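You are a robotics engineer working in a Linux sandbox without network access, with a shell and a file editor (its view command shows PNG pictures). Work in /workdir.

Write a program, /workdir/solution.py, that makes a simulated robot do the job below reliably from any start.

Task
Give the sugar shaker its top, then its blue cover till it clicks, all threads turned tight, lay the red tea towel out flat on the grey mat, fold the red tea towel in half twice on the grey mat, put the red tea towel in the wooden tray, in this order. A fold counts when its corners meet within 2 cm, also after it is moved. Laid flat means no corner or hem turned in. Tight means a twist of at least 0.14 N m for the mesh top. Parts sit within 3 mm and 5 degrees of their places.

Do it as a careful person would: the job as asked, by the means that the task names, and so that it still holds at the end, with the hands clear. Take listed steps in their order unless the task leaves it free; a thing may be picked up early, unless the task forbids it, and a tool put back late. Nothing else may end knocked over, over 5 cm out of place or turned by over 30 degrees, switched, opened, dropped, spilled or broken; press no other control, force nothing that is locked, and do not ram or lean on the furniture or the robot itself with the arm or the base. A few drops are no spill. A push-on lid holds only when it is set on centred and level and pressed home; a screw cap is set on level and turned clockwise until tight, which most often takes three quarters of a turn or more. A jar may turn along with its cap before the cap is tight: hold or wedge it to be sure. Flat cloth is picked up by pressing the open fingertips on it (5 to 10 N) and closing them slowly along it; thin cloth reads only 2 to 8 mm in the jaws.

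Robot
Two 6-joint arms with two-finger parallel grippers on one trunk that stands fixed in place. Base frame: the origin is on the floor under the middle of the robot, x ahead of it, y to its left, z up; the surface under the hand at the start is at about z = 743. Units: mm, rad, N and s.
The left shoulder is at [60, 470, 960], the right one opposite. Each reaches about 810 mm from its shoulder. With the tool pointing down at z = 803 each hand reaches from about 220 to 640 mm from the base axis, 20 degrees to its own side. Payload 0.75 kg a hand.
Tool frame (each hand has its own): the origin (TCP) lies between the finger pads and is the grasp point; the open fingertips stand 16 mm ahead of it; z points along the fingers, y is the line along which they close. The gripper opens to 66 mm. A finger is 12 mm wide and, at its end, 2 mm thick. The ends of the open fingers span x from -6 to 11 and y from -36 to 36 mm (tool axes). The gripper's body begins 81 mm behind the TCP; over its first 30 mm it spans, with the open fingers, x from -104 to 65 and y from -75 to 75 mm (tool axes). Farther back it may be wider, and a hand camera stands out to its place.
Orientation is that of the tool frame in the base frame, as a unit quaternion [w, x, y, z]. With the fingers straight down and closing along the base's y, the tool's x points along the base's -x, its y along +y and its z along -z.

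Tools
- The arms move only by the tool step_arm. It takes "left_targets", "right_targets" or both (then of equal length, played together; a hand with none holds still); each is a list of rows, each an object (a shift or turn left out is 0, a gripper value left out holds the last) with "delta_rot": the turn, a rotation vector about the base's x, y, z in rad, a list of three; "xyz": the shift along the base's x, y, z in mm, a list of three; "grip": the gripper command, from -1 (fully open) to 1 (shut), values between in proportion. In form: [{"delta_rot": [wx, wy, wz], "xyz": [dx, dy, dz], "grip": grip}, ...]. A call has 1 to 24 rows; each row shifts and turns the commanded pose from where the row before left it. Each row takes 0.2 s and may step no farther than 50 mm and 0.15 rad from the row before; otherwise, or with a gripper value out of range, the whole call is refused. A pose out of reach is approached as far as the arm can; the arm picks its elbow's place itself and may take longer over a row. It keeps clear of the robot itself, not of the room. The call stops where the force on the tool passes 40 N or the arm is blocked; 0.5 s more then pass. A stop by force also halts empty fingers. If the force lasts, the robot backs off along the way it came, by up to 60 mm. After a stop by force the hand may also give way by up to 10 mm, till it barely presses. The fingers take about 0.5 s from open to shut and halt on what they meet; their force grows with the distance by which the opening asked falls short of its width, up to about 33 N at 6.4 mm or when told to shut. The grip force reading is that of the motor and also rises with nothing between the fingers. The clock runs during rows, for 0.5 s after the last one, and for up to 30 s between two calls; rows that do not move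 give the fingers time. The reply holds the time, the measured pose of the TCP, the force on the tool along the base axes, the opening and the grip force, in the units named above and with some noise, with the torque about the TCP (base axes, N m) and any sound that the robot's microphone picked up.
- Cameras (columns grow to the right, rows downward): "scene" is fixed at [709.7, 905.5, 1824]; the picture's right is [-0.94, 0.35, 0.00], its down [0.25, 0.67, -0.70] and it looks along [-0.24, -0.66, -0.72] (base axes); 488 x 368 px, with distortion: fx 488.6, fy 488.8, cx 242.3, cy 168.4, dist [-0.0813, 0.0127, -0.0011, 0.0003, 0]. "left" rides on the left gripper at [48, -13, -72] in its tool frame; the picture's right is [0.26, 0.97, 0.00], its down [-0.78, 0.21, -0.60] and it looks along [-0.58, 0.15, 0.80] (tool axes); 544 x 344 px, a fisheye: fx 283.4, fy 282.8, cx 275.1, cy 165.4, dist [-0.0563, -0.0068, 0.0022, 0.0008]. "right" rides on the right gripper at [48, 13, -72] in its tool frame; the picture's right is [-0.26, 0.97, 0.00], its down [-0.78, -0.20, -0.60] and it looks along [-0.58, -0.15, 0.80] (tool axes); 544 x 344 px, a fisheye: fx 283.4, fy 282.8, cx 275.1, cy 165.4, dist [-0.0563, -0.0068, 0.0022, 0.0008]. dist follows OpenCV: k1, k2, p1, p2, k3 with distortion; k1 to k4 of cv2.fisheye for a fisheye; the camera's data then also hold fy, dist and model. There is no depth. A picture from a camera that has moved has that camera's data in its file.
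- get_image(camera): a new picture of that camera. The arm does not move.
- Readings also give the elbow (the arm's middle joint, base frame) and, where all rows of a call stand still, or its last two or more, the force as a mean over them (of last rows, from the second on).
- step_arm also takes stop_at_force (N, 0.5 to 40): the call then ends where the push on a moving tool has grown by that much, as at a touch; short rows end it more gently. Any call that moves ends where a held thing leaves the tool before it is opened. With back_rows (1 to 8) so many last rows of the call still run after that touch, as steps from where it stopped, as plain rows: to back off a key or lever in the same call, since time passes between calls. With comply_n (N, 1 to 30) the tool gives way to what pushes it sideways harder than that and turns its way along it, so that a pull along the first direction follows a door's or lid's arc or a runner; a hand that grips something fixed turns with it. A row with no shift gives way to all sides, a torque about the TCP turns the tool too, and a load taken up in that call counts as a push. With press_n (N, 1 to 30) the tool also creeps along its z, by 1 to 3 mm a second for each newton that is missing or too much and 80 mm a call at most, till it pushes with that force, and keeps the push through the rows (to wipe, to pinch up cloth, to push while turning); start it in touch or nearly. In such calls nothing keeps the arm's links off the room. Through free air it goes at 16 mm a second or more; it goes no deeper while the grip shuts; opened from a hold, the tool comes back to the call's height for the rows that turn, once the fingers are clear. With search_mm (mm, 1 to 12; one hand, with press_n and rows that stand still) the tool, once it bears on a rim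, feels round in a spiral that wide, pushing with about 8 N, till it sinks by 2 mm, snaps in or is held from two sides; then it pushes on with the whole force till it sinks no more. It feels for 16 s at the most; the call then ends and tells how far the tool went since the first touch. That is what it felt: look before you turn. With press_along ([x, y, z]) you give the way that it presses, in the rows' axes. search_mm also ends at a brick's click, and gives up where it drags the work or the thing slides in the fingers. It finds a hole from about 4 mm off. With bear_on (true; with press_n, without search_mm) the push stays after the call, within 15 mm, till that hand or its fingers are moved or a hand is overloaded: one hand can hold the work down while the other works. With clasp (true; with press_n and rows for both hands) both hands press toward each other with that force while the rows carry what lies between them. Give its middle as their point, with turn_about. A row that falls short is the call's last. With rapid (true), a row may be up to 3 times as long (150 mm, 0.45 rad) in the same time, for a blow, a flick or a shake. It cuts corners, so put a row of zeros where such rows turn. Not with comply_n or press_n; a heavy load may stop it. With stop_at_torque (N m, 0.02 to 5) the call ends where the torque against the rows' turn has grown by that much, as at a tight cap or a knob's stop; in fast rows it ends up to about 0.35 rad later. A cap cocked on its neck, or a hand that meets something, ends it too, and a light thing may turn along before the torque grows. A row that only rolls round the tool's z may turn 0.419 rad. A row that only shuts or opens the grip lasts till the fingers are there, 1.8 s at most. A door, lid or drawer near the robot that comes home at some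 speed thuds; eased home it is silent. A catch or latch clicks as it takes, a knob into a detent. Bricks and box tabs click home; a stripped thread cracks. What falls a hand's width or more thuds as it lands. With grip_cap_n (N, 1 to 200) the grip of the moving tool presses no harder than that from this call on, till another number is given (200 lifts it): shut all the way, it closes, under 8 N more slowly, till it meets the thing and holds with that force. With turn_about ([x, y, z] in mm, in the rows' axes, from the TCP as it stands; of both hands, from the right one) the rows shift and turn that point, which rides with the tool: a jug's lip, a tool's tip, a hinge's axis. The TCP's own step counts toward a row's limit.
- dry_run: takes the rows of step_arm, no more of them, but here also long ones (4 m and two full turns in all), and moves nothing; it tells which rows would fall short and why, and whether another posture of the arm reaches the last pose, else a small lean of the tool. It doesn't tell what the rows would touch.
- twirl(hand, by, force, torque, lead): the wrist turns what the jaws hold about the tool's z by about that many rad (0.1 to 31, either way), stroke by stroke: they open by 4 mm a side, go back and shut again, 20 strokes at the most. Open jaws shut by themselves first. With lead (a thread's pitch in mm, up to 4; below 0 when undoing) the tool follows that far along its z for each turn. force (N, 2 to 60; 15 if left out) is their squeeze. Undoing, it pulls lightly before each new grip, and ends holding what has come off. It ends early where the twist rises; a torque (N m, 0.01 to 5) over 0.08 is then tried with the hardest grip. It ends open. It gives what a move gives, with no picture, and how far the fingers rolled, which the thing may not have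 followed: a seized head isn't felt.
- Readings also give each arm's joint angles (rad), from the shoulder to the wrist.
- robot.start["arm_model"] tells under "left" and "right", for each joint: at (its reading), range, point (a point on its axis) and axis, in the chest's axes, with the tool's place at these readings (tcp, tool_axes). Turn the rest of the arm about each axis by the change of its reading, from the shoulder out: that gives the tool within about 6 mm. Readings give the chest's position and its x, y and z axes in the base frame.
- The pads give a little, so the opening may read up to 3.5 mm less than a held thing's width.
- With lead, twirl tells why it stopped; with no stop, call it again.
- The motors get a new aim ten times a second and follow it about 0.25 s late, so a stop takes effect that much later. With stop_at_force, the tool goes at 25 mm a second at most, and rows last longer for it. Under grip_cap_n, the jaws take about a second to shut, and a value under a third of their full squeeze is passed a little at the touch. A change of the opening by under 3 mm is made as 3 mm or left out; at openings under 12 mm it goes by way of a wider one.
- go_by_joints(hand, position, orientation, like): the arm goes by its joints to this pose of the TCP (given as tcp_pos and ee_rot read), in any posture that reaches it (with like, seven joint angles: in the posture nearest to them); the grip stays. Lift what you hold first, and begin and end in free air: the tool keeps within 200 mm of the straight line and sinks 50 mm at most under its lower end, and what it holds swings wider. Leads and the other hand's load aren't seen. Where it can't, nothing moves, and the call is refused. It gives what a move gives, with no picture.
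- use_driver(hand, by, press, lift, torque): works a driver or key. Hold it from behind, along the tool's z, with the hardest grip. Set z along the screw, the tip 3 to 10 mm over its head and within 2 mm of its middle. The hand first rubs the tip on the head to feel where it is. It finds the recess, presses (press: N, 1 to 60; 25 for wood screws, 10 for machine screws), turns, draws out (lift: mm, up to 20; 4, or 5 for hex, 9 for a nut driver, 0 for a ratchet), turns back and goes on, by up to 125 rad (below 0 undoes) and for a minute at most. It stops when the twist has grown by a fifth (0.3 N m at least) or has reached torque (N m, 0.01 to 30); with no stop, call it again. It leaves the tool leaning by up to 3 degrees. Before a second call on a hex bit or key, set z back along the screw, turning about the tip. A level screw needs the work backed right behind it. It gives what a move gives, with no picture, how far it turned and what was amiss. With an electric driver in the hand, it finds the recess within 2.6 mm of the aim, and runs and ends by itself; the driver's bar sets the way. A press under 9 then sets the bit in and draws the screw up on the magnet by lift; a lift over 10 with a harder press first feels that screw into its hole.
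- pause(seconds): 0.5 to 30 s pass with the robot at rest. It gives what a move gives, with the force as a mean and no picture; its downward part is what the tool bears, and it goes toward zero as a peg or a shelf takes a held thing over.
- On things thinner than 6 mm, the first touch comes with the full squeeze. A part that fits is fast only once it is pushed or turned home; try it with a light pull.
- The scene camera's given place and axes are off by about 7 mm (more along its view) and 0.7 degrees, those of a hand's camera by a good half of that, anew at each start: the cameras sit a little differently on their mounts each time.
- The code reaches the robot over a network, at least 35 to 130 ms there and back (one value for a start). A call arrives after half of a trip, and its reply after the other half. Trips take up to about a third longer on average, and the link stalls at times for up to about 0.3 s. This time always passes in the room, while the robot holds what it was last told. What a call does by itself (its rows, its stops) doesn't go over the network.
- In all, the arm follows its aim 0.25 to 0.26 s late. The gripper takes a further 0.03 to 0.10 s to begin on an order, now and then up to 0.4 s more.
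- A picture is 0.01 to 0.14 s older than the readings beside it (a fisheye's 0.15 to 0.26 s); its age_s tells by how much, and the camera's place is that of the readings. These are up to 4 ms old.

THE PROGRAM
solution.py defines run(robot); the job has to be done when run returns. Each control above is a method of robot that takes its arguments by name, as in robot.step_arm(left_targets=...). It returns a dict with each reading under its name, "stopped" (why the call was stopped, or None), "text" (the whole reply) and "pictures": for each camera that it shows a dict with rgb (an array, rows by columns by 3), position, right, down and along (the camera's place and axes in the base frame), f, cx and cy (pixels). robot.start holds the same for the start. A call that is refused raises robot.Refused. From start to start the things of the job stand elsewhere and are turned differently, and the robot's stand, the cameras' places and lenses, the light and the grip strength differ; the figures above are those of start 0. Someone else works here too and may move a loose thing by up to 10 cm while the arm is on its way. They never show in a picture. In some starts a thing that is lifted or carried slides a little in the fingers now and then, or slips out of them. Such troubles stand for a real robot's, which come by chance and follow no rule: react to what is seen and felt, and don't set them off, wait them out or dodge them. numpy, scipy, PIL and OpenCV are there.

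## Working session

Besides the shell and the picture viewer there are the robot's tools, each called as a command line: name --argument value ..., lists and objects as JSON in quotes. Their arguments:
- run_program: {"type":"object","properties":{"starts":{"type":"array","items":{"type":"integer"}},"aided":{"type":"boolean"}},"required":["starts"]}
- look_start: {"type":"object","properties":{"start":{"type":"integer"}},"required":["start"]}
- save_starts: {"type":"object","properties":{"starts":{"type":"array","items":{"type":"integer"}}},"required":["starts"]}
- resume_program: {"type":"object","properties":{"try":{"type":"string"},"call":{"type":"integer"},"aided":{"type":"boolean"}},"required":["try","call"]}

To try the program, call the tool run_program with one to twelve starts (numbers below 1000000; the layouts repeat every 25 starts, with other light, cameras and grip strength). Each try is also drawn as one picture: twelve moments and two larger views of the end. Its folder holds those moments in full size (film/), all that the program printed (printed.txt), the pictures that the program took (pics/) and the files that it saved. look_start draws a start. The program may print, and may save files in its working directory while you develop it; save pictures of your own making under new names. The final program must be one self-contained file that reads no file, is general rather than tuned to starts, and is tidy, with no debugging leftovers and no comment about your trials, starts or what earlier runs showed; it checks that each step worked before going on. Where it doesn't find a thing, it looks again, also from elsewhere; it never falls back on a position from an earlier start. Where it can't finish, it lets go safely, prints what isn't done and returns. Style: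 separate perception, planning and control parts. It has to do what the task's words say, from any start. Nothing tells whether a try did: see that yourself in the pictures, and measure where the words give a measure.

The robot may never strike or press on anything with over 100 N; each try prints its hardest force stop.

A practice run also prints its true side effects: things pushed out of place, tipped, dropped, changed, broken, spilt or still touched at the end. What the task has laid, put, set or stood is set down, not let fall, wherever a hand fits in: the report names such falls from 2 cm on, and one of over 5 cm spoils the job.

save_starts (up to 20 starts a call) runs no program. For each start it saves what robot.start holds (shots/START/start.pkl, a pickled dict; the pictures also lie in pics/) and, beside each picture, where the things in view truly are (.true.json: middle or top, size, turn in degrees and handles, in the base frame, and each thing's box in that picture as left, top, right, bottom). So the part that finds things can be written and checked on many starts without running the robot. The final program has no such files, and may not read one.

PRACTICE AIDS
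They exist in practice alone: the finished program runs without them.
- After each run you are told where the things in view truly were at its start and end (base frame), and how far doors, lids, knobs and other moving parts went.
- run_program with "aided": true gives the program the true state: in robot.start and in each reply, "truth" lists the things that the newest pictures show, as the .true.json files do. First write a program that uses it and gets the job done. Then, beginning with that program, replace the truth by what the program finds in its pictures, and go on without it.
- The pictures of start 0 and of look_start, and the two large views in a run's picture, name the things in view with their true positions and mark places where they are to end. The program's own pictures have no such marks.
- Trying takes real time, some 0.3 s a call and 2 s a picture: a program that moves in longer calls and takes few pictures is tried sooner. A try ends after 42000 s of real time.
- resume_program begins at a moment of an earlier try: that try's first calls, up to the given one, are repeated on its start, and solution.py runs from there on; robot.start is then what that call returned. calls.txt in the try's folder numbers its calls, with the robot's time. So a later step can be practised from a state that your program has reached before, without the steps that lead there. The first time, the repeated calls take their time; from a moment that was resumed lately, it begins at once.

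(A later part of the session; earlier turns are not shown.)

```bash
cd /workdir && cat src/30_part_vision.py
```

```text
# ======================================================================================
# Perception: the shaker's parts
# ======================================================================================

# A rim of a round part has a radius, a height, a weight in a fit, and a slope by which it stands out from what rises
# above it, which decides how much of its far side shows. A stretch of wall has a radius, two heights and a weight.
# The level is that of the part's foot over the table; blueness and brightness are ranges for its upper face.
Part = collections.namedtuple("Part", "name height level grip_depth blueness brightness rims walls")
CAN = Part("shaker can", 82.0, 0.0, 26.0, (-0.2, 0.2), (-0.45, 9.0),
           [(22.8, 82.0, 3.0, 99.0), (24.0, 72.0, 1.5, 0.1), (27.0, 69.3, 1.5, 0.0), (27.0, 0.5, 0.7, -0.2)],
           [(24.0, 73.0, 80.0, 4.0), (27.0, 56.0, 67.0, 3.0), (27.0, 40.0, 55.0, 3.0), (27.0, 15.0, 38.0, 3.0)])
TOP = Part("mesh top", 21.0, 0.0, 18.5, (-0.22, 0.22), (-1.6, -0.15),
           [(23.2, 21.0, 2.0, 99.0), (28.0, 0.0, 1.5, 0.0), (28.0, 12.5, 1.0, 0.5), (24.4, 20.0, 1.0, 1.2),
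            (24.4, 13.0, 1.0, 0.0)], [(28.0, 1.0, 11.5, 2.0), (24.4, 14.0, 19.5, 1.0)])
COVER = Part("blue cover", 13.0, 0.0, 10.5, (0.22, 9.0), (-9.0, 9.0),
             [(27.5, 12.5, 2.0, 99.0), (28.0, 0.0, 1.5, 0.0)], [(28.0, 1.0, 11.5, 2.0)])
TOP_ON_CAN = TOP._replace(level=72.5, grip_depth=21.0)
COVER_ON_TOP = COVER._replace(level=85.0, grip_depth=22.0)
OVERTURNED = {TOP.name: TOP._replace(rims=[(28.0, 21.0, 2.0, 99.0), (25.0, 21.0, 1.0, 99.0), (28.0, 8.5, 1.0, 0.0)],
                                     walls=[(28.0, 9.5, 20.0, 2.0)]),
              COVER.name: COVER._replace(rims=[(28.0, 13.0, 2.0, 99.0), (28.0, 0.5, 1.5, 0.0)])}
COVER_MOUTH = COVER._replace(blueness=(0.0, 9.0), rims=[(24.5, 13.0, 2.0, 99.0)], walls=[(28.0, 1.0, 11.5, 0.0)])
GOOD_FIT = 0.43
CLEAR_FIT = 0.49

# The covered shaker as it shows from the side, about the middle of its cover.
COVER_SIDE = COVER._replace(rims=[(27.5, 6.0, 2.0, 99.0), (27.5, 6.0, 1.0, 0.0), (28.0, -6.5, 2.0, 0.0)],
                            walls=[(28.0, -5.5, 5.0, 2.0)])
BODY_SIDE = CAN._replace(rims=[(28.0, -19.0, 1.0, 0.0), (27.0, -91.0, 1.0, -99.0), (27.0, -91.0, 1.0, 0.0)],
                         walls=[(27.0, low, low + 15, 2.0) for low in (-88.0, -72.0, -56.0, -40.0)])


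class PartView:
    """How well the outline of a part, put at trial places, agrees with the edges in one picture."""

    ARCS = 16

    def __init__(self, camera, part):
        self.camera, self.part = camera, part
        logs = np.log(camera.rgb + 20.0)
        logs -= np.median(logs[logs.min(2) >= np.percentile(logs.min(2), 90)], axis=0)
        self.blueness, self.brightness = cv2.GaussianBlur(logs[..., 2] - logs[..., 0], (0, 0), 0.5), logs.mean(2)
        self.shade = self.blueness if part.blueness[0] > 0 else self.brightness
        self.slopes = {}

    def slope(self, blur):
        blur = round(blur, 1)
        if blur not in self.slopes:
            self.slopes[blur] = blur * np.dstack(np.gradient(cv2.GaussianBlur(self.shade, (0, 0), blur))[::-1])
        return self.slopes[blur]

    def rim_arcs(self, feet, density):
        """For each foot, short arcs of the rims as seen from it, and the weights of those that face the camera."""
        rims = np.repeat(np.array(self.part.rims), self.ARCS, 0)[:, :, None]
        angles = np.tile(np.linspace(0, 2 * np.pi, self.ARCS * density, endpoint=False), len(self.part.rims))
        outward = np.stack([np.cos(angles), np.sin(angles), 0 * angles], 1).reshape(-1, density, 3)
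        arcs = rims[:, 0, None] * outward + rims[:, 1, None] * UP
        sight = (self.camera.position - feet)[:, None] - arcs.mean(1)
        shows = np.sum(sight * outward.mean(1), -1) > -rims[:, 3, 0] * sight[..., 2] + 8.0
        return np.broadcast_to(arcs, (len(feet),) + arcs.shape), shows * rims[:, 2, 0]

    def wall_lines(self, feet, density):
        """The same for the walls' outlines."""
        walls = np.repeat(np.array(self.part.walls), 2, 0)
        sight = (self.camera.position - feet)[:, None, :2]
        share = walls[:, 0] / length(sight)
        sides = np.resize([1, -1], len(walls))
        angles = np.arctan2(sight[..., 1], sight[..., 0]) + np.arccos(np.minimum(share, 1)) * sides
        lines = (walls[:, :1] * np.stack([np.cos(angles), np.sin(angles), 0 * angles], -1))[:, :, None]
        steepness = (self.camera.position - feet)[:, 2:] - walls[:, 2]
        return (lines + np.linspace(walls[:, 1], walls[:, 2], density).T[..., None] * UP,
                (share < 0.8) * walls[:, 3] / np.hypot(1, steepness / length(sight)))

    def agreement(self, places, blur_mm, density):
        """Edge strength and weight of the outline in view, for rows of x, y, z and, optionally, two tilts."""
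        camera, feet = self.camera, places[:, :3]
        pieces = zip(self.rim_arcs(feet, density), self.wall_lines(feet, density))
        model, weight = (np.concatenate(pair, 1) for pair in pieces)
        if places.shape[1] > 3:
            model = model + np.cross(np.pad(places[:, 3:], ((0, 0), (0, 1)))[:, None, None], model)
        pixels = camera.project(feet[:, None, None] + model)
        weight = weight * camera.sees(pixels).all(-1)
        along = unit(np.gradient(pixels, axis=2))
        distance = np.median(length(camera.position - feet - self.part.height * UP))
        slope = sample(self.slope(max(0.8, blur_mm * camera.focal[0] / distance)), pixels)
        edge = np.abs(np.mean(slope[..., 0] * along[..., 1] - slope[..., 1] * along[..., 0], -1))
        strength = (edge / (length(slope).mean(-1) + 0.003)) ** 4 * np.minimum(edge / 0.1, 1.0) ** 0.25
        return np.sum(strength * weight, 1), weight.sum(1)

    def face(self, feet):
        """For each foot: whether the part's upper face is in view, has its hue, and has its usual brightness."""
        spots = np.array([[0, 0, 0], [13, 0, 0], [-13, 0, 0], [0, 13, 0], [0, -13, 0]]) + self.part.height * UP
        pixels = self.camera.project(feet[:, None] + spots)
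        tests = [self.camera.sees(pixels).sum(1) >= 4]
        for image, (low, high) in ((self.blueness, self.part.blueness), (self.brightness, self.part.brightness)):
            value = np.median(sample(image, pixels), axis=1)
            tests.append(tests[-1] & (value > low) & (value < high))
        return np.array(tests)


def part_scores(views, places, blur_mm, density):
    strength, weight = np.sum([view.agreement(places, blur_mm, density) for view in views], axis=0)
    return strength / np.maximum(weight, 1.2 * PartView.ARCS * views[0].part.rims[0][2])


def spot_part(cameras, part, area):
    """The likeliest places of the part's foot in an area, the best first."""
    views, grid = [PartView(camera, part) for camera in cameras], Grid(area, 3.0)
    places = np.dstack([grid.xy, np.full(grid.xy.shape[:2], TABLE_Z + 1 + part.level)]).reshape(-1, 3)
    _, likely, usual = np.any([view.face(places) for view in views], axis=0)
    scores = np.zeros(len(places), np.float32)
    for batch in np.array_split(np.flatnonzero(likely), 1 + likely.sum() // 4000) if likely.any() else []:
        scores[batch] = part_scores(views, places[batch], 1.5, 2)
    scores = (scores + 0.06 * usual).reshape(grid.xy.shape[:2])
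    peaks = np.flatnonzero((scores == cv2.dilate(scores, disc(6))) & (scores > 0))
    return places[peaks[np.argsort(-scores.flat[peaks])]]


def fit_part(cameras, part, guess, spread):
    """The part's frame near a guess at its foot, and its score; the spread is of x, y, z and, if given, two tilts."""
    views = [PartView(camera, part) for camera in cameras]
    spread = np.array(spread, float)
    guess = place = np.r_[guess, np.zeros(len(spread) - 3)]
    steps = np.array([1.0, 1.0, 1.0, 0.03, 0.03])[:len(spread)]
    reaches = [np.arange(-int(2.5 * size / step), int(2.5 * size / step) + 1) * step
               for size, step in zip(spread, (1.5, 1.5, 3.0, 1.0, 1.0))]
    moves = np.array(list(itertools.product(*reaches)))
    near = np.array(list(itertools.product((0, -1, 1), repeat=len(spread)))) * steps
    for moves, blur in [(moves, 1.0)] + [(near * size, max(0.7 * size, 0.3)) for size in np.repeat([1.0, 0.5, 0.2], 4)]:
        places = place + moves
        scores = part_scores(views, places, blur, 5)
        place = places[np.argmax(scores - 0.005 * np.sum(((places - guess) / spread) ** 2, 1))]
    score = part_scores(views, place[None], 0.6, 5)[0]
    return frame(place[:3], turn(np.pad(place[3:], (0, 6 - len(place))))), score


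def perforation(camera, centre):
    """How far the strongest fine ripple on a level face stands out from the grain."""
    points = centre + np.mgrid[-16:16:0.5, -16:16:0.5, :1].T[0]
    shade = np.log(sample(camera.rgb, camera.project(points)).mean(2) + 20)
    window = np.outer(np.hanning(64), np.hanning(64))
    spectrum = np.abs(np.fft.fft2((shade - cv2.GaussianBlur(shade, (0, 0), 2)) * window))
    frequency = np.hypot(*np.meshgrid(*[np.fft.fftfreq(64, 0.5)] * 2))
    band = spectrum[np.abs(frequency - 0.45) < 0.15]
    return band.max() / (np.median(band) + 0.05)


def lies_overturned(camera, part, foot):
    """Whether a loose top or cover shows its hollow side in a picture from close by."""
    if part is TOP:
        return perforation(camera, foot + TOP.height * UP) < 15
    foot = fit_part([camera], part, foot, (4, 4, 1.5))[0][:3, 3]
    return fit_part([camera], COVER_MOUTH, foot, (0.3, 0.3, 0.3))[1] > 0.58


def match_parts(cameras, parts, target, shadowed=None):
    """The part that shows best near a target, its foot and whether all pictures show it, or None; beside a shadowed
    place it has to show clearly."""
    area, matches = np.repeat(target[:2], 2) + [-170, 170, -200, 200], []
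    for part in parts:
        views = [PartView(camera, part) for camera in cameras]
        for place in spot_part(cameras, part, area)[:4]:
            pose, score = fit_part(cameras, part, place, (3, 3, 2))
            in_view, hue, usual = np.mean([view.face(pose[None, :3, 3])[:, 0] for view in views], axis=0)
            doubtful = shadowed is not None and length(pose[:3, 3] - shadowed) < 100
            if hue > 0 and score + 0.08 * (usual - 0.4) > (CLEAR_FIT if doubtful else GOOD_FIT):
                matches.append((score + 0.1 * (in_view + usual), part, pose[:3, 3], in_view == 1))
    return max(matches, key=lambda match: match[0])[1:] if matches else None


def spot_fallen_shaker(cameras):
    """The middle of the cover of the shaker that lies on its side, and the heading from its foot to there; or None."""
    grid, z = Grid(TABLE_AREA, 3.0), TABLE_Z + 29
    blue = np.zeros(grid.xy.shape[:2], np.float32)
    for camera in cameras:
        colours, valid = grid.view(camera, z + 12)
        blue += valid & (colours[..., 2] > 1.8 * colours[..., 0] + 20)
    blue, fits = cv2.GaussianBlur(blue, (0, 0), 6), []
    for angle in np.radians(np.arange(0, 360, 8)) if blue.max() > 0.1 else []:
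        lying = frame(at_height(grid.xy.reshape(-1, 2)[blue.argmax()], z), turn(angle * UP) @ turn(np.pi / 2 * LEFT))
        local = [camera.placed(inverse(lying) @ camera.pose) for camera in cameras]
        cover, score = fit_part(local, COVER_SIDE, np.zeros(3), (0.5, 4, 5))
        score += fit_part(local, BODY_SIDE, cover[:3, 3], (0.5, 1.5, 1))[1]
        fits.append((score / 2, carry(lying, cover[:3, 3]), angle))
    best = max(fits, key=lambda fit: fit[0], default=[0.0])
    return best[1:] if best[0] > GOOD_FIT else None
```

```bash
cd /workdir && cat src/50_control.py src/90_run.py; cat dev/build.sh; ls dev
```

```text
# ======================================================================================
# Control
# ======================================================================================

OPEN, SHUT = -1.0, 1.0
FULL_OPENING = 66.0
ROW_TIME = 0.2
PRESS_LEAD = 10.0


def grip_for(opening):
    return float(np.clip(1 - 2 * opening / FULL_OPENING, OPEN, SHUT))


def read_pose(reply, hand):
    w, x, y, z = reply[hand + "_ee_rot"]
    return frame(reply[hand + "_tcp_pos"], Rotation.from_quat([x, y, z, w]).as_matrix())


class Arm:
    """One arm: its true pose, and commands that make up for its joints' friction and sag."""

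    def __init__(self, hand, calibration):
        self.hand, self.calibration, self.chain = hand, calibration, calibration.chains[hand]
        self.lead = np.zeros(6)
        self.joints = None
        self.hold = None

    def read(self, reply):
        self.joints = np.array(reply[self.hand + "_joint angles"])[Chain.JOINTS]
        self.reading = read_pose(reply, self.hand)
        self.opening = reply[self.hand + "_grip_width"]
        self.squeeze = reply[self.hand + "_grasp_force"]
        self.moment = np.array(reply[self.hand + "_moment"])

    @property
    def pose(self):
        return self.calibration.correction(self.hand, self.joints) @ self.reading

    @property
    def position(self):
        return self.pose[:3, 3]

    @property
    def tip(self):
        return carry(self.pose, TIP)

    def balls(self):
        """Centres and radii of balls that together enclose the arm."""
        joints = self.chain.links(self.joints + self.calibration.offsets[self.hand])[2]
        links = np.vstack([np.linspace(joints[1], joints[2], 7), np.linspace(joints[2], joints[4], 7)])
        return (np.vstack([links, carry(self.pose, HAND_BALLS[:, :3])]),
                np.r_[np.full(7, 65.0), np.full(7, 50.0), HAND_BALLS[:, 3]])

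    def bearing(self, point):
        """The direction from this arm's shoulder to a point."""
        return heading(np.asarray(point)[:2] - self.chain.shoulder[:2])

    def distance(self, point):
        return length(np.asarray(point)[:2] - self.chain.shoulder[:2])

    def joints_for(self, goal):
        """Joint angles for a pose in the usual posture, and the miss in mm."""
        waist = self.chain.home[0] + self.chain.axes[0, 2] * wrap(self.bearing(goal[:3, 3])
                                                                  - self.bearing(self.chain.points[4]))
        return self.chain.solve(goal, np.array([waist, 0.4, 1.5, 0.0, 1.1, 0.0]))

    def reaches(self, goal):
        joints, miss = self.joints_for(goal)
        return miss < 0.5 and joints[1] < 1.14 and joints[2] > 0.6 and abs(joints[5]) < 2.9

    def sweep(self, goal):
        """Poses on the way to a goal along which all joints turn evenly, so that the wrist does not flip over."""
        way = np.linspace(self.joints, self.joints_for(goal)[0], 9)
        return [self.chain.pose(joints) for joints in way[1:-1]] + [goal]

    def confirm(self, goal):
        """Fails if the tool has ended far from a pose, or from the last of a list."""
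        distance, angle = pose_gap(self.pose, goal[-1] if isinstance(goal, list) else goal)
        if distance > 35 or angle > 0.5:
            raise Failure(f"the {self.hand} arm did not get where it was sent")

    def leaned(self, tip, axes):
        """The pose with the fingertips at a point, leaned outward from these axes as far as the reach asks."""
        hinge = np.cross(level_direction(self.bearing(tip)), UP)
        for lean in np.arange(0.0, 1.7, 0.05):
            pose = tip_pose(tip, turn(hinge * lean) @ axes[:3, :3])
            if self.reaches(pose):
                return pose
        raise Failure(f"a place is out of the {self.hand} arm's reach")

    def friction_and_sag(self, joints):
        radius = self.distance(self.chain.links(joints)[2][4])
        return (np.array([0.0025, 0.008 + 2.3e-5 * radius, 0.007, 0.0015, 0.003, 0.002]),
                np.array([0.0, 0.004 - 3.7e-5 * radius, -0.005, 0.0, 0.0, 0.0]))

    def rebase(self, push):
        """Notes that the robot has set its commanded pose this far beyond the measured one."""
        command = self.chain.solve(shifted(self.chain.pose(self.joints), push), self.joints)[0]
        self.lead = command - self.joints - self.friction_and_sag(self.joints)[1]

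    def rows(self, poses):
        """The shifts and turns, one for each pose, that take the tool through these true poses."""
        offsets = self.calibration.offsets[self.hand]
        joints, lead = self.joints, self.lead
        aim = self.chain.pose(joints + lead + self.friction_and_sag(joints)[1])
        steps = []
        for pose in poses:
            wanted = self.chain.solve(pose, joints + offsets)[0] - offsets
            friction, sag = self.friction_and_sag(wanted)
            lead = np.clip(lead + (wanted - joints) * np.maximum(friction / 0.002, 1.0), -friction, friction)
            command = self.chain.pose(wanted + lead + sag)
            steps.append(np.r_[command[:3, 3] - aim[:3, 3], turn_vector(command[:3, :3] @ aim[:3, :3].T)])
            joints, aim = wanted, command
        self.plan = (self.joints, joints, lead)
        return np.array(steps)

    def review(self):
        """Updates the joints' lead after the planned rows have run."""
        before, wanted, lead = self.plan
        friction = self.friction_and_sag(wanted)[0]
        moved = self.joints - before
        sliding = (np.abs(moved) > 0.004) & (moved * lead > 0)
        self.lead = np.where(sliding, np.sign(lead) * friction,
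                             np.clip(lead + wanted - self.joints, -friction, friction))


class Rig:
    """Both arms and the cameras, in true base coordinates."""

    def __init__(self, robot):
        self.robot, start = robot, robot.start
        chest = np.array(start["chest position"])
        chains = {hand: Chain(start["arm_model"][hand], chest) for hand in HANDS}
        seats = {hand: inverse(read_pose(start, hand)) @ Camera(start["pictures"][hand]).pose for hand in HANDS}
        self.calibration = Calibration(chains, seats)
        self.arms = {hand: Arm(hand, self.calibration) for hand in HANDS}
        self.steady = True
        self.clicked = False
        self.note(start)

    def call(self, control, **arguments):
        try:
            return getattr(self.robot, control)(**arguments)
        except self.robot.Refused as refusal:
            raise Failure(f"the robot refused a call: {refusal}") from refusal

    def note(self, reply):
        self.clicked |= any(line.startswith("heard") and ("snap" in line or "click" in line)
                            for line in reply.get("text", "").splitlines())
        for arm in self.arms.values():
            arm.read(reply)
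        return reply

    def pause(self, seconds=0.5):
        self.steady = True
        return self.note(self.call("pause", seconds=seconds))

    def shot(self, name):
        """An uncorrected picture with the joint angles that go with it."""
        if not self.steady:
            self.pause()
        camera = Camera(self.call("get_image", camera=name)["pictures"][name])
        if name == "scene":
            return name, camera, None
        camera.mask_fingers(camera.pose @ inverse(self.calibration.seat(name)), self.arms[name].opening)
        return name, camera, self.arms[name].joints

    def look(self, name, hide_arms=True):
        camera = self.calibration.corrected(*self.shot(name))
        for hand in HANDS:
            if hide_arms and hand != name:
                camera.mask_balls(*self.arms[hand].balls())
        return camera

    def send(self, rows, **options):
        """Plays rows (lists of dicts by hand) in as many calls as needed; ends at a stop."""
        count = len(next(iter(rows.values())))
        self.steady = False
        for first in range(0, count, 24):
            targets = {hand + "_targets": part[first:first + 24] for hand, part in rows.items()}
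            reply = self.note(self.call("step_arm", **targets, **options))
            if reply["stopped"]:
                break
        for arm in (self.arms[hand] for hand in rows):
            if reply["stopped"]:
                arm.rebase(np.zeros(3))
            elif "press_n" in options:
                arm.rebase(PRESS_LEAD * unit(options.get("press_along", arm.reading[:3, 2])))
        return reply

    def move(self, goals, speed=200.0, grip=None, rest=0, **options):
        """Moves hands in straight lines to a pose each, or through equally long lists of poses."""
        routes = {hand: [self.arms[hand].pose] + (goal if isinstance(goal, list) else [goal])
                  for hand, goal in goals.items()}
        poses = {hand: [] for hand in routes}
        for leg in range(1, len(next(iter(routes.values())))):
            gaps = np.array([pose_gap(route[leg - 1], route[leg]) for route in routes.values()]).max(0)
            count = max(1, int(np.ceil(max(gaps[0] / (speed * ROW_TIME), gaps[1] / min(0.13, speed / 600)) - 0.1)))
            for hand, route in routes.items():
                poses[hand] += [blend(route[leg - 1], route[leg], (k + 1) / count) for k in range(count)]
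        steps = {hand: self.arms[hand].rows(part) for hand, part in poses.items()}
        sizes = np.max([np.maximum(length(part[:, :3]) / 49.0, length(part[:, 3:]) / 0.147)
                        for part in steps.values()], axis=0)
        rows = {hand: [] for hand in steps}
        for hand, part in steps.items():
            for step, pieces in zip(part, np.maximum(np.ceil(sizes), 1).astype(int)):
                row = {"xyz": (step[:3] / pieces).tolist(), "delta_rot": (step[3:] / pieces).tolist()}
                rows[hand] += [row] * pieces
            rows[hand] += [{"xyz": [0.0, 0.0, 0.0]}] * rest
            if grip is not None:
                rows[hand] = [dict(row, grip=grip) for row in rows[hand]]
        reply = self.send(rows, **options)
        for hand in routes:
            if not reply["stopped"] and "press_n" not in options:
                self.arms[hand].review()
        self.steady = rest >= 2 and not reply["stopped"]
        return reply

    def settle(self, goals, tolerance=1.5, speed=200.0, grip=None):
        """Moves hands to poses and corrects what is left of the way; gives the largest miss in mm."""
        for attempt in range(4):
            self.move(goals, speed=speed if attempt == 0 else 50.0, grip=grip, rest=2)
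            gaps = {hand: pose_gap(self.arms[hand].pose, goal[-1] if isinstance(goal, list) else goal)
                    for hand, goal in goals.items()}
            misses = {hand: max(gap[0], 100 * gap[1]) for hand, gap in gaps.items()}
            goals = {hand: goal[-1] if isinstance(goal, list) else goal
                     for hand, goal in goals.items() if misses[hand] > tolerance}
            if not goals:
                break
        return max(misses.values())

    def roll(self, hand, angle, step=0.4, **options):
        """Turns a tool about its own axis; positive is clockwise as the hand sees it."""
        count = max(1, int(np.ceil(abs(angle) / step)))
        row = {"delta_rot": (self.arms[hand].reading[:3, 2] * angle / count).tolist()}
        return self.send({hand: [row] * count}, **options)

    def untangle(self, hand, pose):
        """Takes an arm in free air to a pose by its joints, which restores the usual posture."""
        arm = self.arms[hand]
        x, y, z, w = Rotation.from_matrix(pose[:3, :3]).as_quat()
        like = np.insert(arm.joints_for(pose)[0], 2, 0.0)
        self.note(self.call("go_by_joints", hand=hand, position=pose[:3, 3].tolist(), orientation=[w, x, y, z],
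                            like=like.tolist()))
        self.steady = False
        arm.rebase(np.zeros(3))

    def hold_still(self, hands, grips, **options):
        """Rows without a shift, one for each grip value (None keeps the grip)."""
        rows = [{"xyz": [0.0, 0.0, 0.0]} if grip is None else {"grip": grip} for grip in grips]
        return self.send({hand: rows for hand in hands}, **options)


# ======================================================================================
# The job
# ======================================================================================

def run(robot):
    rig = Rig(robot)
    steps = [("get ready", lambda: persist(rig, lambda count: calibrate(rig), 2)),
             ("give the sugar shaker its top and its cover", lambda: assemble_shaker(rig)),
             ("lay out and fold the red tea towel and put it in the tray",
              lambda: persist(rig, lambda count: fold_and_store(rig, count), 20, put_towel_down))]
    try:
        while steps:
            steps[0][1]()
            del steps[0]
        retire(rig, HANDS)
    except Failure as failure:
        print("Stopped:", failure)
    for name, _ in steps:
        print("Not done:", name)
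#!/bin/bash
cd /workdir
if [ -z "$1" ]; then cat src/*.py > solution.py; else cat src/[0-8]*.py dev/harness.py $(for n in "$@"; do echo dev/$n.py; done) > solution.py; fi
python3 - <<'P'
import re
s=open('/workdir/solution.py').read()
open('/workdir/solution.py','w').write(re.sub(r'\n+(?=# ====+\n# )','\n\n\n',s))
P
python3 dev/names.py && date
a1.py
a2.py
a2.txt
a3.py
a4.py
a5.py
a6.py
a7.py
a8.py
b.sh
base.py
bstat.py
build.sh
c1.py
c2.py
calib.pkl
cam.py
clean_070.py
clean_131.py
clothx.py
cz.py
d1.py
d2.py
e1.py
e2.py
ears.py
ears2.py
ears3.py
ed.py
f1.py
f2.py
f3.py
f4.py
f5.py
faces.pkl
facestat.py
flapstat.py
fm.py
foldstat.py
full.py
fviews.pkl
g.sh
g1.py
g2.py
g3.py
g4.py
g5.py
g6.py
gstat.py
harness.py
hooks.py
hooks2.py
hooks2_B.py
insp.pkl
insp.py
k1.py
k10.py
k11.py
k12.py
k13.py
k14.py
k15.py
k16.py
k17.py
k2.py
k3.py
k4.py
k5.py
k6.py
k7.py
k8.py
k9.py
kin.py
kinks.pkl
kinkstat.py
last.sh
layouts.py
laystat.py
lib.py
lp2.py
lpstat.py
lr.sh
m1.py
m2.py
mkface.py
mkkink.py
mkpin.py
mkpk.py
mont.py
movestat.py
multi.py
n1.py
n10.py
n11.py
n12.py
n13.py
n14.py
n15.py
n16.py
n17.py
n18.py
n19.py
n2.py
n20.py
n21.py
n3.py
n4.py
n5.py
n6.py
n7.py
n8.py
n9.py
names.py
offrig.py
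offstat.py
ov.py
p1.py
p2.py
p3.py
p4.py
p5.py
p6.py
p7.py
packets.pkl
pinchstat.py
pingap.py
pins.pkl
pinstat.py
pk.py
pv.py
pv2.py
q1.py
q2.py
r1.py
r2.py
r3.py
replay.py
rp.py
s1.py
s2.py
s3.py
s4.py
s5.py
s6.py
s7.py
sg.sh
sh.py
sh2.py
show.py
src_B
src_v1
src_v10
src_v11
src_v12
src_v13
src_v14
src_v15
src_v16
src_v17
src_v18
src_v2
src_v3
src_v4
src_v5
src_v6
src_v7
src_v8
src_v9
st.sh
stripstat.py
t1.py
t2.py
t3.py
t4.py
t5.py
t6.py
tops.py
traystat.py
trx.py
tuck.pkl
tuckstat.py
u1.py
u2.py
u3.py
u4.py
u5.py
v40.py
v41.py
v42.py
v43.py
v44.py
v45.py
v46.py
v47.py
v48.py
v49.py
v50.py
v51.py
v52.py
v53.py
v54.py
v60.py
v61.py
v62.py
v63.py
v64.py
v70.py
v71.py
v80.py
v81.py
v82.py
v83.py
variant
vend.py
vp.py
w.py
x1.py
x10.py
x2.py
x3.py
x4.py
x5.py
x6.py
x7.py
x8.py
x9.py
y.py
y1.py
z.py
z1.py
z2.py
z3.py
z4.py
```

```bash
cd /workdir && cat dev/harness.py dev/hooks.py dev/hooks2.py dev/s7.py dev/d2.py; ls runs | tail -30
```

```text
# ---------------------------------------------------------------- development harness
import pickle, time, traceback, os, sys
np.set_printoptions(precision=1, suppress=True, linewidth=200)
LOOKS = []
LOGF = open('log.txt', 'w')
STATE = {'truth': None, 'calls': 0, 't': 0.0}
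def print(*a): note('>> PRINT', *a)
def note(*a):
    LOGF.write(' '.join(map(str, (f"[{STATE['calls']} {STATE['t']:.0f}s]", *a))) + '\n'); LOGF.flush()
def thing(name):
    return [t for t in STATE['truth'] if t['name'] == name][0]
def brief():
    out = []
    for t in STATE['truth'] or []:
        if t['name'] == 'red tea towel':
            out.append(f"towel own {np.array(t['own_corners']).astype(int).tolist()} top {t['top_z']} open {t['lies_open']}")
        elif t['name'] in ('shaker can', 'mesh top', 'blue cover'):
            out.append(f"{t['name'].split()[1]} {np.array(t['centre']).astype(int).tolist()} y{t['yaw']:.0f} t{t['tilt']}")
    return ' | '.join(out)
class Spy:
    def __init__(self, robot):
        self._r = robot; self.start = robot.start; self.Refused = robot.Refused
        STATE['truth'] = robot.start.get('truth')
    def __getattr__(self, name):
        f = getattr(self._r, name)
        def call(**kw):
            t0 = time.time()
            r = f(**kw)
            STATE['calls'] += 1; STATE['t'] = r.get('time_s', STATE['t'])
            if r.get('truth'):
                old = {t['name']: t for t in STATE['truth'] or []}; old.update({t['name']: t for t in r['truth']}); STATE['truth'] = list(old.values())
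            if name != 'get_image':
                extra = [l for l in r['text'].split('\n') if not l.startswith(('time_s', 'left_', 'right_', 'chest', 'left joints', 'right joints'))]
                opts = {k: v for k, v in kw.items() if not k.endswith('targets')}
                hands = [h for h in HANDS if h + '_targets' in kw or kw.get('hand') == h or name == 'pause']
                note('   .', name, opts or '', [len(kw[k]) for k in kw if k.endswith('targets')], f'{time.time()-t0:.1f}s', *[f"{h[0]} p{r[h+'_tcp_pos']} F{r[h+'_wrist_force']} M{r[h+'_moment']} w{r[h+'_grip_width']} g{r[h+'_grasp_force']}" for h in hands if h+'_tcp_pos' in r], *extra, r['stopped'] and 'STOP:' + r['stopped'] or '')
            return r
        return call
def caller():
    f = sys._getframe(2)
    while f.f_code.co_name.startswith('<') or f.f_code.co_name in ('look_down', 'look_twice', 'g'): f = f.f_back
    return f.f_code.co_name
_look = Rig.look
def _logged_look(self, name, **kw):
    c = _look(self, name, **kw)
    d = copy.copy(c).__dict__.copy(); d['rgb'] = cv2.imencode('.jpg', c.rgb.astype(np.uint8)[..., ::-1], [1, 96, cv2.IMWRITE_JPEG_SAMPLING_FACTOR, cv2.IMWRITE_JPEG_SAMPLING_FACTOR_444])[1]; d['clear'] = cv2.imencode('.png', (c.clear > 0.5).astype(np.uint8))[1]
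    LOOKS.append(dict(name=name, cam=d, truth=STATE['truth'], call=STATE['calls'], tag=STATE.get('tag') or caller(), mat=self.calibration.mat.copy(),
                      poses={h: a.pose for h, a in self.arms.items()}, opening={h: a.opening for h, a in self.arms.items()}))
    note('look', len(LOOKS) - 1, name, LOOKS[-1]['tag'], brief())
    return c
Rig.look = _logged_look
def snap(rig, tag, *names):
    STATE['tag'] = tag
    out = [rig.look(n) for n in names]
    STATE['tag'] = ''
    return out
def save_cal(rig):
    c = rig.calibration
    pickle.dump(dict(start={k: v for k, v in rig.robot.start.items() if k != 'pictures'} | {'pictures': {k: dict(v) for k, v in rig.robot.start['pictures'].items()}},
                     offsets=c.offsets, mounts=c.mounts, mat=c.mat), open('cal.pkl', 'wb'))
    note('cal', c.mat, c.offsets['left'] * 1000, c.offsets['right'] * 1000, c.mounts['left'][:3], c.mounts['right'][:3])
def resumed(robot, folder):
    d = pickle.load(open(f'/workdir/runs/{folder}/cal.pkl', 'rb'))
    robot.start = d['start']; rig = Rig(robot); c = rig.calibration
    c.offsets, c.mounts, c.mat = d['offsets'], d['mounts'], d['mat']
    r = rig.pause()
    for a in rig.arms.values():
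        a.force = np.array(r[a.hand + '_wrist_force'])
        _, axes, points = a.chain.links(a.joints)
        a.lead = np.clip(-np.array([0.008, 0.0125, 0.009, 0, 0.02, 0]) * np.r_[np.cross(axes[:3], points[4] - points[:3]) @ a.force / 1000, axes[3:] @ a.moment], -0.025, 0.025)
    save_cal(rig)
    return rig
def run(robot):
    try:
        experiment(Spy(robot))
    except BaseException as e:
        note(traceback.format_exc()); sys.stdout.write('EXC ' + repr(e)[:200] + '\n')
    finally:
        pickle.dump(LOOKS, open('looks.pkl', 'wb'))
def variant():
    import re
    return int(re.search(r'start(\d+)', os.getcwd()).group(1))
RIG = []
def to_cal(points):
    m = thing('grey mat'); true = frame(m['top'], turn(np.radians(m['yaw'] + 90) * UP))
    return carry(mat_frame(RIG[-1].calibration.mat) @ inverse(true), points)
_init = Rig.__init__
def _kept(self, robot): _init(self, robot); RIG.append(self)
Rig.__init__ = _kept
def corners():
    return to_cal(np.array(thing('red tea towel')['own_corners'], float))
def cs(): return corners().astype(int).tolist()
def hook(name, after=None):
    f = globals()[name]
    def g(*a, **k):
        try:
            r = f(*a, **k)
        except Failure as e:
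            note('>> <', name, 'FAILED', e); raise
        note('>> <', name, after(r, *a) if after else '')
        return r
    globals()[name] = g
def grips(rig, look=True):
    if look and STATE['truth']: snap(rig, 'truth', 'scene')
    out = []
    for h, a in rig.arms.items():
        if a.opening < 30:
            d = length(corners() - a.tip) if STATE['truth'] else np.zeros(1)
            out.append(f"{h[0]}:w{a.opening} tip{a.tip.astype(int)} c{d.argmin()}@{d.min():.0f}")
    return ' '.join(out)
def run_number():
    import re
    return int(re.search(r'/(\d+)_[^/]*$', os.getcwd()).group(1))
def tell(rig, tag, *cams):
    snap(rig, tag, *(cams or ('scene',)))
    t = thing('red tea towel')
    note('>>', tag, cs(), 'top', t['top_z'], 'open', t['lies_open'], grips(rig, False))
def named_corners():
    c = corners(); m = c.mean(0)
    return {(f, h): int(np.argmax((c - m)[:, 0] * (1 if f == 'far' else -1) + (c - m)[:, 1] * SIDE[h])) for f in ('far', 'near') for h in HANDS}
V = open('/workdir/dev/variant').read().split()
def spread4():
    c = corners(); return max(length(a - b) for a in c for b in c).round(1)
def pairs():
    c = corners(); return (c[0] - c[1]).round().tolist(), (c[3] - c[2]).round().tolist()
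def sides():
    c = corners(); return length(c - np.roll(c, -1, 0)).round().astype(int).tolist()
def finger_pose(point, axes, opening):
    s = -np.sign(axes[2, 1]) or 1.0
    return frame(np.asarray(point, float) - axes[:3, :3] @ (TIP + [0, s * opening / 2, 0]), axes[:3, :3])
hook("pinch", lambda r, rig, poses, *a: f"{r} aim {[carry(p, TIP).astype(int) for p in poses.values() if p is not None]} lean {[round(float(np.arccos(-p[2,2])),2) for p in poses.values() if p is not None]} {grips(rig)}")
hook('catch_lowest_corner', lambda r, rig, *a: f"span {r:.0f} {grips(rig)}")
hook('stretch_diagonal'); hook('draw_over_edges')
hook('lay_by_hem', lambda r, rig, end: end)
def ctext(c): return [(k.tip.round().astype(int).tolist(), round(float(k.bluntness))) for k in c.values()]
def truth_line():
    if not STATE['truth']: return ''
    t = thing('red tea towel'); return f"TRUE {cs()} {sides()} top {t['top_z']} open {t['lies_open']} spread {spread4()}"
_corners = ClothMap.corners
def _logged_corners(self):
    c = _corners(self)
    place, miss = fit_rectangle(c, TOWEL_SIZE)
    extra = f"miss {miss:.0f} dent {self.dent(place, TOWEL_SIZE):.0f}" if self.share > 0.7 else ''
    note('>> SURVEY', extra, [round(float(k.bluntness)) for k in c.values()], [x.round().tolist() for x in side_lengths(c)], truth_line()); return c
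ClothMap.corners = _logged_corners
hook('flaps', lambda r, cam, *a: f"{ {h: round(float(v), 2) for h, v in r[1].items()} }")
hook('smooth_towel', lambda r, *a: 'FLAT' if r else 'gave up')
hook('fold_lengthwise', lambda r, rig, *a: (STATE['truth'] and snap(rig, 'strip', 'scene'), 'STRIP ' + truth_line())[1])
hook('pin_end', lambda r, rig, *a: (STATE['truth'] and snap(rig, 'pin', 'left'), str(rig.arms['left'].tip.round()) + truth_line())[1])
hook('shovel_corner', lambda r, rig, *a: (STATE['truth'] and snap(rig, 'shovel', 'right'), f"w{rig.arms['right'].opening} " + truth_line())[1])
hook('find_tray', lambda r, rig, *a: f"{r[:2, 3]} {np.degrees(heading(r[:3, 0])):.0f}" + (f" true {to_cal(np.array(thing('wooden tray')['centre'], float))[:2]} {thing('wooden tray')['yaw'] + 90:.0f}" if STATE['truth'] else ''))
hook('check_tray', lambda *a: 'DONE')
hook('put_towel_down')
_note = Rig.note
def _limited(self, reply):
    if STATE['t'] > LIMIT: raise KeyboardInterrupt('time')
    return _note(self, reply)
Rig.note = _limited
hook('stacked_tips', lambda r, *a: f"GAP {length(r[:, None] - r).max():.0f} true {spread4() if STATE['truth'] else ''}")
LIMIT = 900
for _n in ('move_part', 'turn_over', 'screw_on_top', 'click_on_cover', 'assemble_shaker'): hook(_n)
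hook('fit_part', lambda r, cams, part, guess, *a: f"{part.name} {part.level} score {r[1]:.2f} at {r[0][:3, 3]} guess {guess}")
def experiment(robot):
    rig = Rig(robot); calibrate(rig); save_cal(rig)
    assemble_shaker(rig); retire(rig, HANDS)
LIMIT = 900
hook('fit_part', lambda r, cams, part, guess, *a: f"{part.name} {part.level} score {r[1]:.2f} at {r[0][:3, 3]} guess {guess} true {to_cal(np.array(thing(part.name)['centre'], float))}")
def measure_part(cameras, part, foot, spread=(4, 4, 1.5)):
    return fit_part(cameras, part, foot, spread)[0]
def experiment(robot):
    rig = resumed(robot, '132_start1016'); rig.look('scene')
    fetch_part(rig, [CAN], work_place(rig), [np.array([800., -320, 740])])
125_start355
125_start356
125_start357
125_start358
125_start359
125_start362
125_start363
126_start362
127_start362
128_start362
129_start362
130_start362
131_start1014
131_start1015
131_start1016
131_start1017
131_start1018
131_start1019
131_start1020
131_start1021
131_start1022
131_start1023
131_start1024
131_start1025
132_start1014
132_start1016
133_start1014
134_start1014
135_start1014
136_start1016
```

```bash
cd /workdir && cat src/60_setup.py src/00_head.py
```

```text
# ======================================================================================
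# Planning: getting ready
# ======================================================================================

TRAVEL_Z = 960.0


def rest_pose(hand):
    return tool_pose([340.0, SIDE[hand] * 600.0, 1020.0], SIDE[hand] * 0.3)


def viewing_pose(rig, hand, eye, target, azimuth):
    """The tool pose that puts its camera at the eye, aimed at the target, with the fingers toward the azimuth."""
    along = unit(np.asarray(target, float) - eye)
    right = unit(np.cross(level_direction(azimuth), along))
    camera = frame(eye, np.array([right, np.cross(along, right), along]).T)
    return camera @ inverse(rig.calibration.seats[hand])


def facing(hand, tip, lean, inward=np.pi / 2):
    """A pose in which the hand points from its own side toward the other hand's."""
    return tip_pose(tip, tool_pose(np.zeros(3), -SIDE[hand] * inward, lean))


def nearest_hand(rig, point):
    return min(HANDS, key=lambda hand: rig.arms[hand].distance(point))


def overlooking(rig, hand, target, height, swing=0.0, ahead=0.3):
    """A pose for a picture of a place on the table; the camera aims past it by a share of its height."""
    arm = rig.arms[hand]
    azimuth = arm.bearing(target) + swing
    target = at_height(target, MAT_Z)
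    for setback in (0.35, 0.6, 0.9, 1.3):
        eye = target + height * (UP - setback * level_direction(azimuth))
        pose = viewing_pose(rig, hand, eye, target + ahead * height * level_direction(azimuth), azimuth)
        if arm.reaches(pose):
            break
    return pose


def look_down(rig, targets, height, swing=0.0, ahead=0.3):
    """Pictures from above of one place for each hand; an arm whose wrist has flipped over is put right first."""
    retire(rig, [hand for hand in targets if abs(rig.arms[hand].joints[3]) > 2.3])
    rig.move({hand: overlooking(rig, hand, target, height, swing, ahead) for hand, target in targets.items()},
             grip=OPEN, rest=3)
    return [rig.look(hand) for hand in targets]


def look_twice(rig, hand, target, height):
    """Two pictures of one place that make up for what the fingers hide."""
    return [look_down(rig, {hand: target}, height, swing, ahead)[0] for swing, ahead in ((-0.4, 0.1), (0.4, 0.4))]


def rise(rig, hands, z=TRAVEL_Z - 40):
    """Lifts hands to a height, drawing them back where the reach asks, and unwinds their wrists."""
    lifts = {}
    for hand in hands:
        arm = rig.arms[hand]
        lift = shifted(arm.pose, UP * max(z - arm.position[2], 0))
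        while arm.chain.solve(lift, arm.joints)[1] > 0.5 and arm.distance(lift[:3, 3]) > 500:
            lift = shifted(lift, -15 * level_direction(arm.bearing(lift[:3, 3])))
        lifts[hand] = lift
    if any(pose_gap(lifts[hand], rig.arms[hand].pose)[0] > 5 for hand in hands):
        rig.move(lifts, speed=200.0)
    for hand in hands:
        if abs(rig.arms[hand].joints[5]) > 1.6 and abs(rig.arms[hand].joints[3]) < 0.8:
            rig.roll(hand, -rig.arms[hand].joints[5])


def retire(rig, hands):
    """Lifts hands and takes them out to their sides, in the usual posture."""
    hands = [hand for hand in hands if pose_gap(rig.arms[hand].pose, rest_pose(hand))[0] > 25]
    if hands:
        rise(rig, hands)
        rig.move({hand: rest_pose(hand) for hand in hands}, speed=240.0)
    for hand in hands:
        if abs(rig.arms[hand].joints[3]) > 1.5 or pose_gap(rig.arms[hand].pose, rest_pose(hand))[1] > 0.3:
            rig.untangle(hand, rest_pose(hand))


def calibrate(rig):
    """Finds the mat and calibrates the arms and cameras on it."""
    calibration = rig.calibration
    retire(rig, HANDS)
    shots = [rig.shot("scene")]
    calibration.mat = find_mat([shots[0][1]])
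    if calibration.mat is None:
        rig.move({hand: tool_pose([330.0, SIDE[hand] * 260.0, 1080.0], -SIDE[hand] * 1.1) for hand in HANDS}, rest=2)
        calibration.mat = find_mat([rig.shot(hand)[1] for hand in HANDS])
    if calibration.mat is None:
        raise Failure("the grey mat was not found")
    centre = at_height(calibration.mat, MAT_Z)
    stations = [(0, 330, 330, 0.0), (-170, 290, 250, 0.5), (-220, 170, 330, 0.0), (-150, 170, 210, -0.5),
                (-70, 210, 320, -0.6), (-40, 240, 200, 0.0), (20, 300, 250, 0.4)]
    for x, y, z, twist in stations:
        goals = {}
        for hand in HANDS:
            eye = centre + [x, SIDE[hand] * (y + 20), z]
            target = centre + [0.2 * x, 0.2 * SIDE[hand] * y, 0]
            goals[hand] = viewing_pose(rig, hand, eye, target, heading(target - eye) + SIDE[hand] * twist)
        rig.move(goals, speed=240.0, rest=3)
        shots += [rig.shot(hand) for hand in HANDS]
    agreeing = np.array(calibration.fit(shots))
    if min(np.median(agreeing[1::2]), np.median(agreeing[2::2])) < 20:
        raise Failure("the hand cameras could not be calibrated on the mat")

"""Assemble the sugar shaker, then spread, fold and put away the red tea towel."""
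import collections
import contextlib
import copy
import itertools
import re

import cv2
import numpy as np
from scipy.optimize import least_squares
from scipy.spatial.transform import Rotation

HANDS = ("left", "right")
SIDE = {"left": 1.0, "right": -1.0}
LEFT, UP = np.eye(3)[1:]

# Sizes of the things and heights of the surfaces, in mm.
TABLE_Z = 740.0
MAT_Z = 743.0
MAT_SIZE = np.array([350.0, 480.0])
TABLE_AREA = (220.0, 860.0, -720.0, 700.0)
TOWEL_SIZE = np.array([280.0, 410.0])
PLAID_PERIOD = 39.0
TRAY_SIZE = np.array([280.0, 220.0])
TRAY_FLOOR_Z = 745.0
TRAY_RIM_Z = 765.0

# The hand, in the tool's frame: the point between the fingertips, one finger from its inner face outward,
# and balls (centre and radius) that enclose the whole.
TIP = np.array([3.0, 0.0, 15.0])
FINGER_HULL = np.array([[-3, -1, 15], [10, -1, 15], [10, 3, 15], [-3, 3, 15], [-10, -1, -60], [22, -1, -55],
                        [24, 14, -25], [28, 26, -45], [30, 29, -70], [-10, -1, -80]], float)
HAND_BALLS = np.array([[0, 25, -5, 28], [0, -25, -5, 28], [0, 35, -45, 38], [0, -35, -45, 38], [0, 45, -95, 48],
                       [0, -45, -95, 48], [-75, 0, -105, 52], [50, 0, -85, 42], [0, 0, -150, 60]], float)


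class Failure(Exception):
    """A step could not be finished."""


# ======================================================================================
# Geometry
# ======================================================================================

def turn(vector):
    return cv2.Rodrigues(np.asarray(vector, float))[0]


def turn_vector(matrix):
    return Rotation.from_matrix(matrix).as_rotvec()


def unit(vector):
    vector = np.asarray(vector, float)
    return vector / np.maximum(np.linalg.norm(vector, axis=-1, keepdims=True), 1e-9)


def length(vector):
    return np.linalg.norm(vector, axis=-1)


def heading(vector):
    return float(np.arctan2(vector[1], vector[0]))


def level_direction(angle):
    return np.array([np.cos(angle), np.sin(angle), 0.0])


def wrap(angle):
    return (angle + np.pi) % (2 * np.pi) - np.pi


def at_height(point, z):
    return np.array([point[0], point[1], z], float)


def frame(position, axes=np.eye(3)):
    pose = np.eye(4)
    pose[:3, :3] = axes
    pose[:3, 3] = position
    return pose


def inverse(pose):
    return frame(-pose[:3, :3].T @ pose[:3, 3], pose[:3, :3].T)


def carry(pose, points):
    return np.asarray(points, float) @ pose[:3, :3].T + pose[:3, 3]


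def shifted(pose, shift):
    return frame(pose[:3, 3] + shift, pose[:3, :3])


def blend(start, end, share):
    axes = turn(share * turn_vector(end[:3, :3] @ start[:3, :3].T)) @ start[:3, :3]
    return frame(start[:3, 3] + share * (end[:3, 3] - start[:3, 3]), axes)


def pose_gap(start, end):
    """Distance and angle between two poses."""
    return length(end[:3, 3] - start[:3, 3]), length(turn_vector(end[:3, :3] @ start[:3, :3].T))


def tool_pose(position, azimuth, lean=0.0, roll=0.0):
    """The fingers point down, lean toward the azimuth and close across it."""
    axes = turn(azimuth * UP) @ turn([0, -lean, 0]) @ np.diag([-1.0, 1.0, -1.0]) @ turn(roll * UP)
    return frame(position, axes)


def tip_pose(tip, axes):
    """The pose with these axes that puts the fingertips at a point."""
    return frame(np.asarray(tip, float) - axes[:3, :3] @ TIP, axes[:3, :3])


def other(hand):
    return HANDS[1 - HANDS.index(hand)]


class Chain:
    """Kinematics of one arm."""

    JOINTS = [0, 1, 3, 4, 5, 6]
    STRAIGHTEST_ELBOW = 0.45

    def __init__(self, model, chest):
        self.home = np.array(model["at"])[self.JOINTS]
        self.points = np.array(model["point"])[self.JOINTS] + chest
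        self.axes = unit(np.array(model["axis"])[self.JOINTS])
        self.limits = np.array(model["range"])[self.JOINTS].T
        self.limits[0, 2] = self.STRAIGHTEST_ELBOW
        tool_axes = Rotation.from_matrix(np.array(model["tool_axes"]).T).as_matrix()
        self.tool = frame(np.array(model["tcp"]) + chest, tool_axes)
        self.shoulder = self.points[1]

    def links(self, joints):
        """The tool's pose and, for each joint, its axis and a point on it."""
        pose, axes, points = np.eye(4), [], []
        for axis, point, angle in zip(self.axes, self.points, joints - self.home):
            axes.append(pose[:3, :3] @ axis)
            points.append(carry(pose, point))
            rotation = turn(axis * angle)
            pose = pose @ frame(point - rotation @ point, rotation)
        return pose @ self.tool, np.array(axes), np.array(points)

    def pose(self, joints):
        return self.links(joints)[0]

    def solve(self, goal, joints):
        """Joint angles near the given ones that reach the goal, and the miss in mm."""
        for _ in range(40):
            pose, axes, points = self.links(joints)
            error = np.r_[goal[:3, 3] - pose[:3, 3], 200 * turn_vector(goal[:3, :3] @ pose[:3, :3].T)]
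            if length(error) < 0.05:
                break
            jacobian = np.hstack([np.cross(axes, pose[:3, 3] - points), 200 * axes])
            step = np.linalg.solve(jacobian @ jacobian.T + 25 * np.eye(6), jacobian @ error)
            joints = np.clip(joints + step * min(1.0, 0.4 / np.abs(step).max()), *self.limits)
        return joints, length(error)
```

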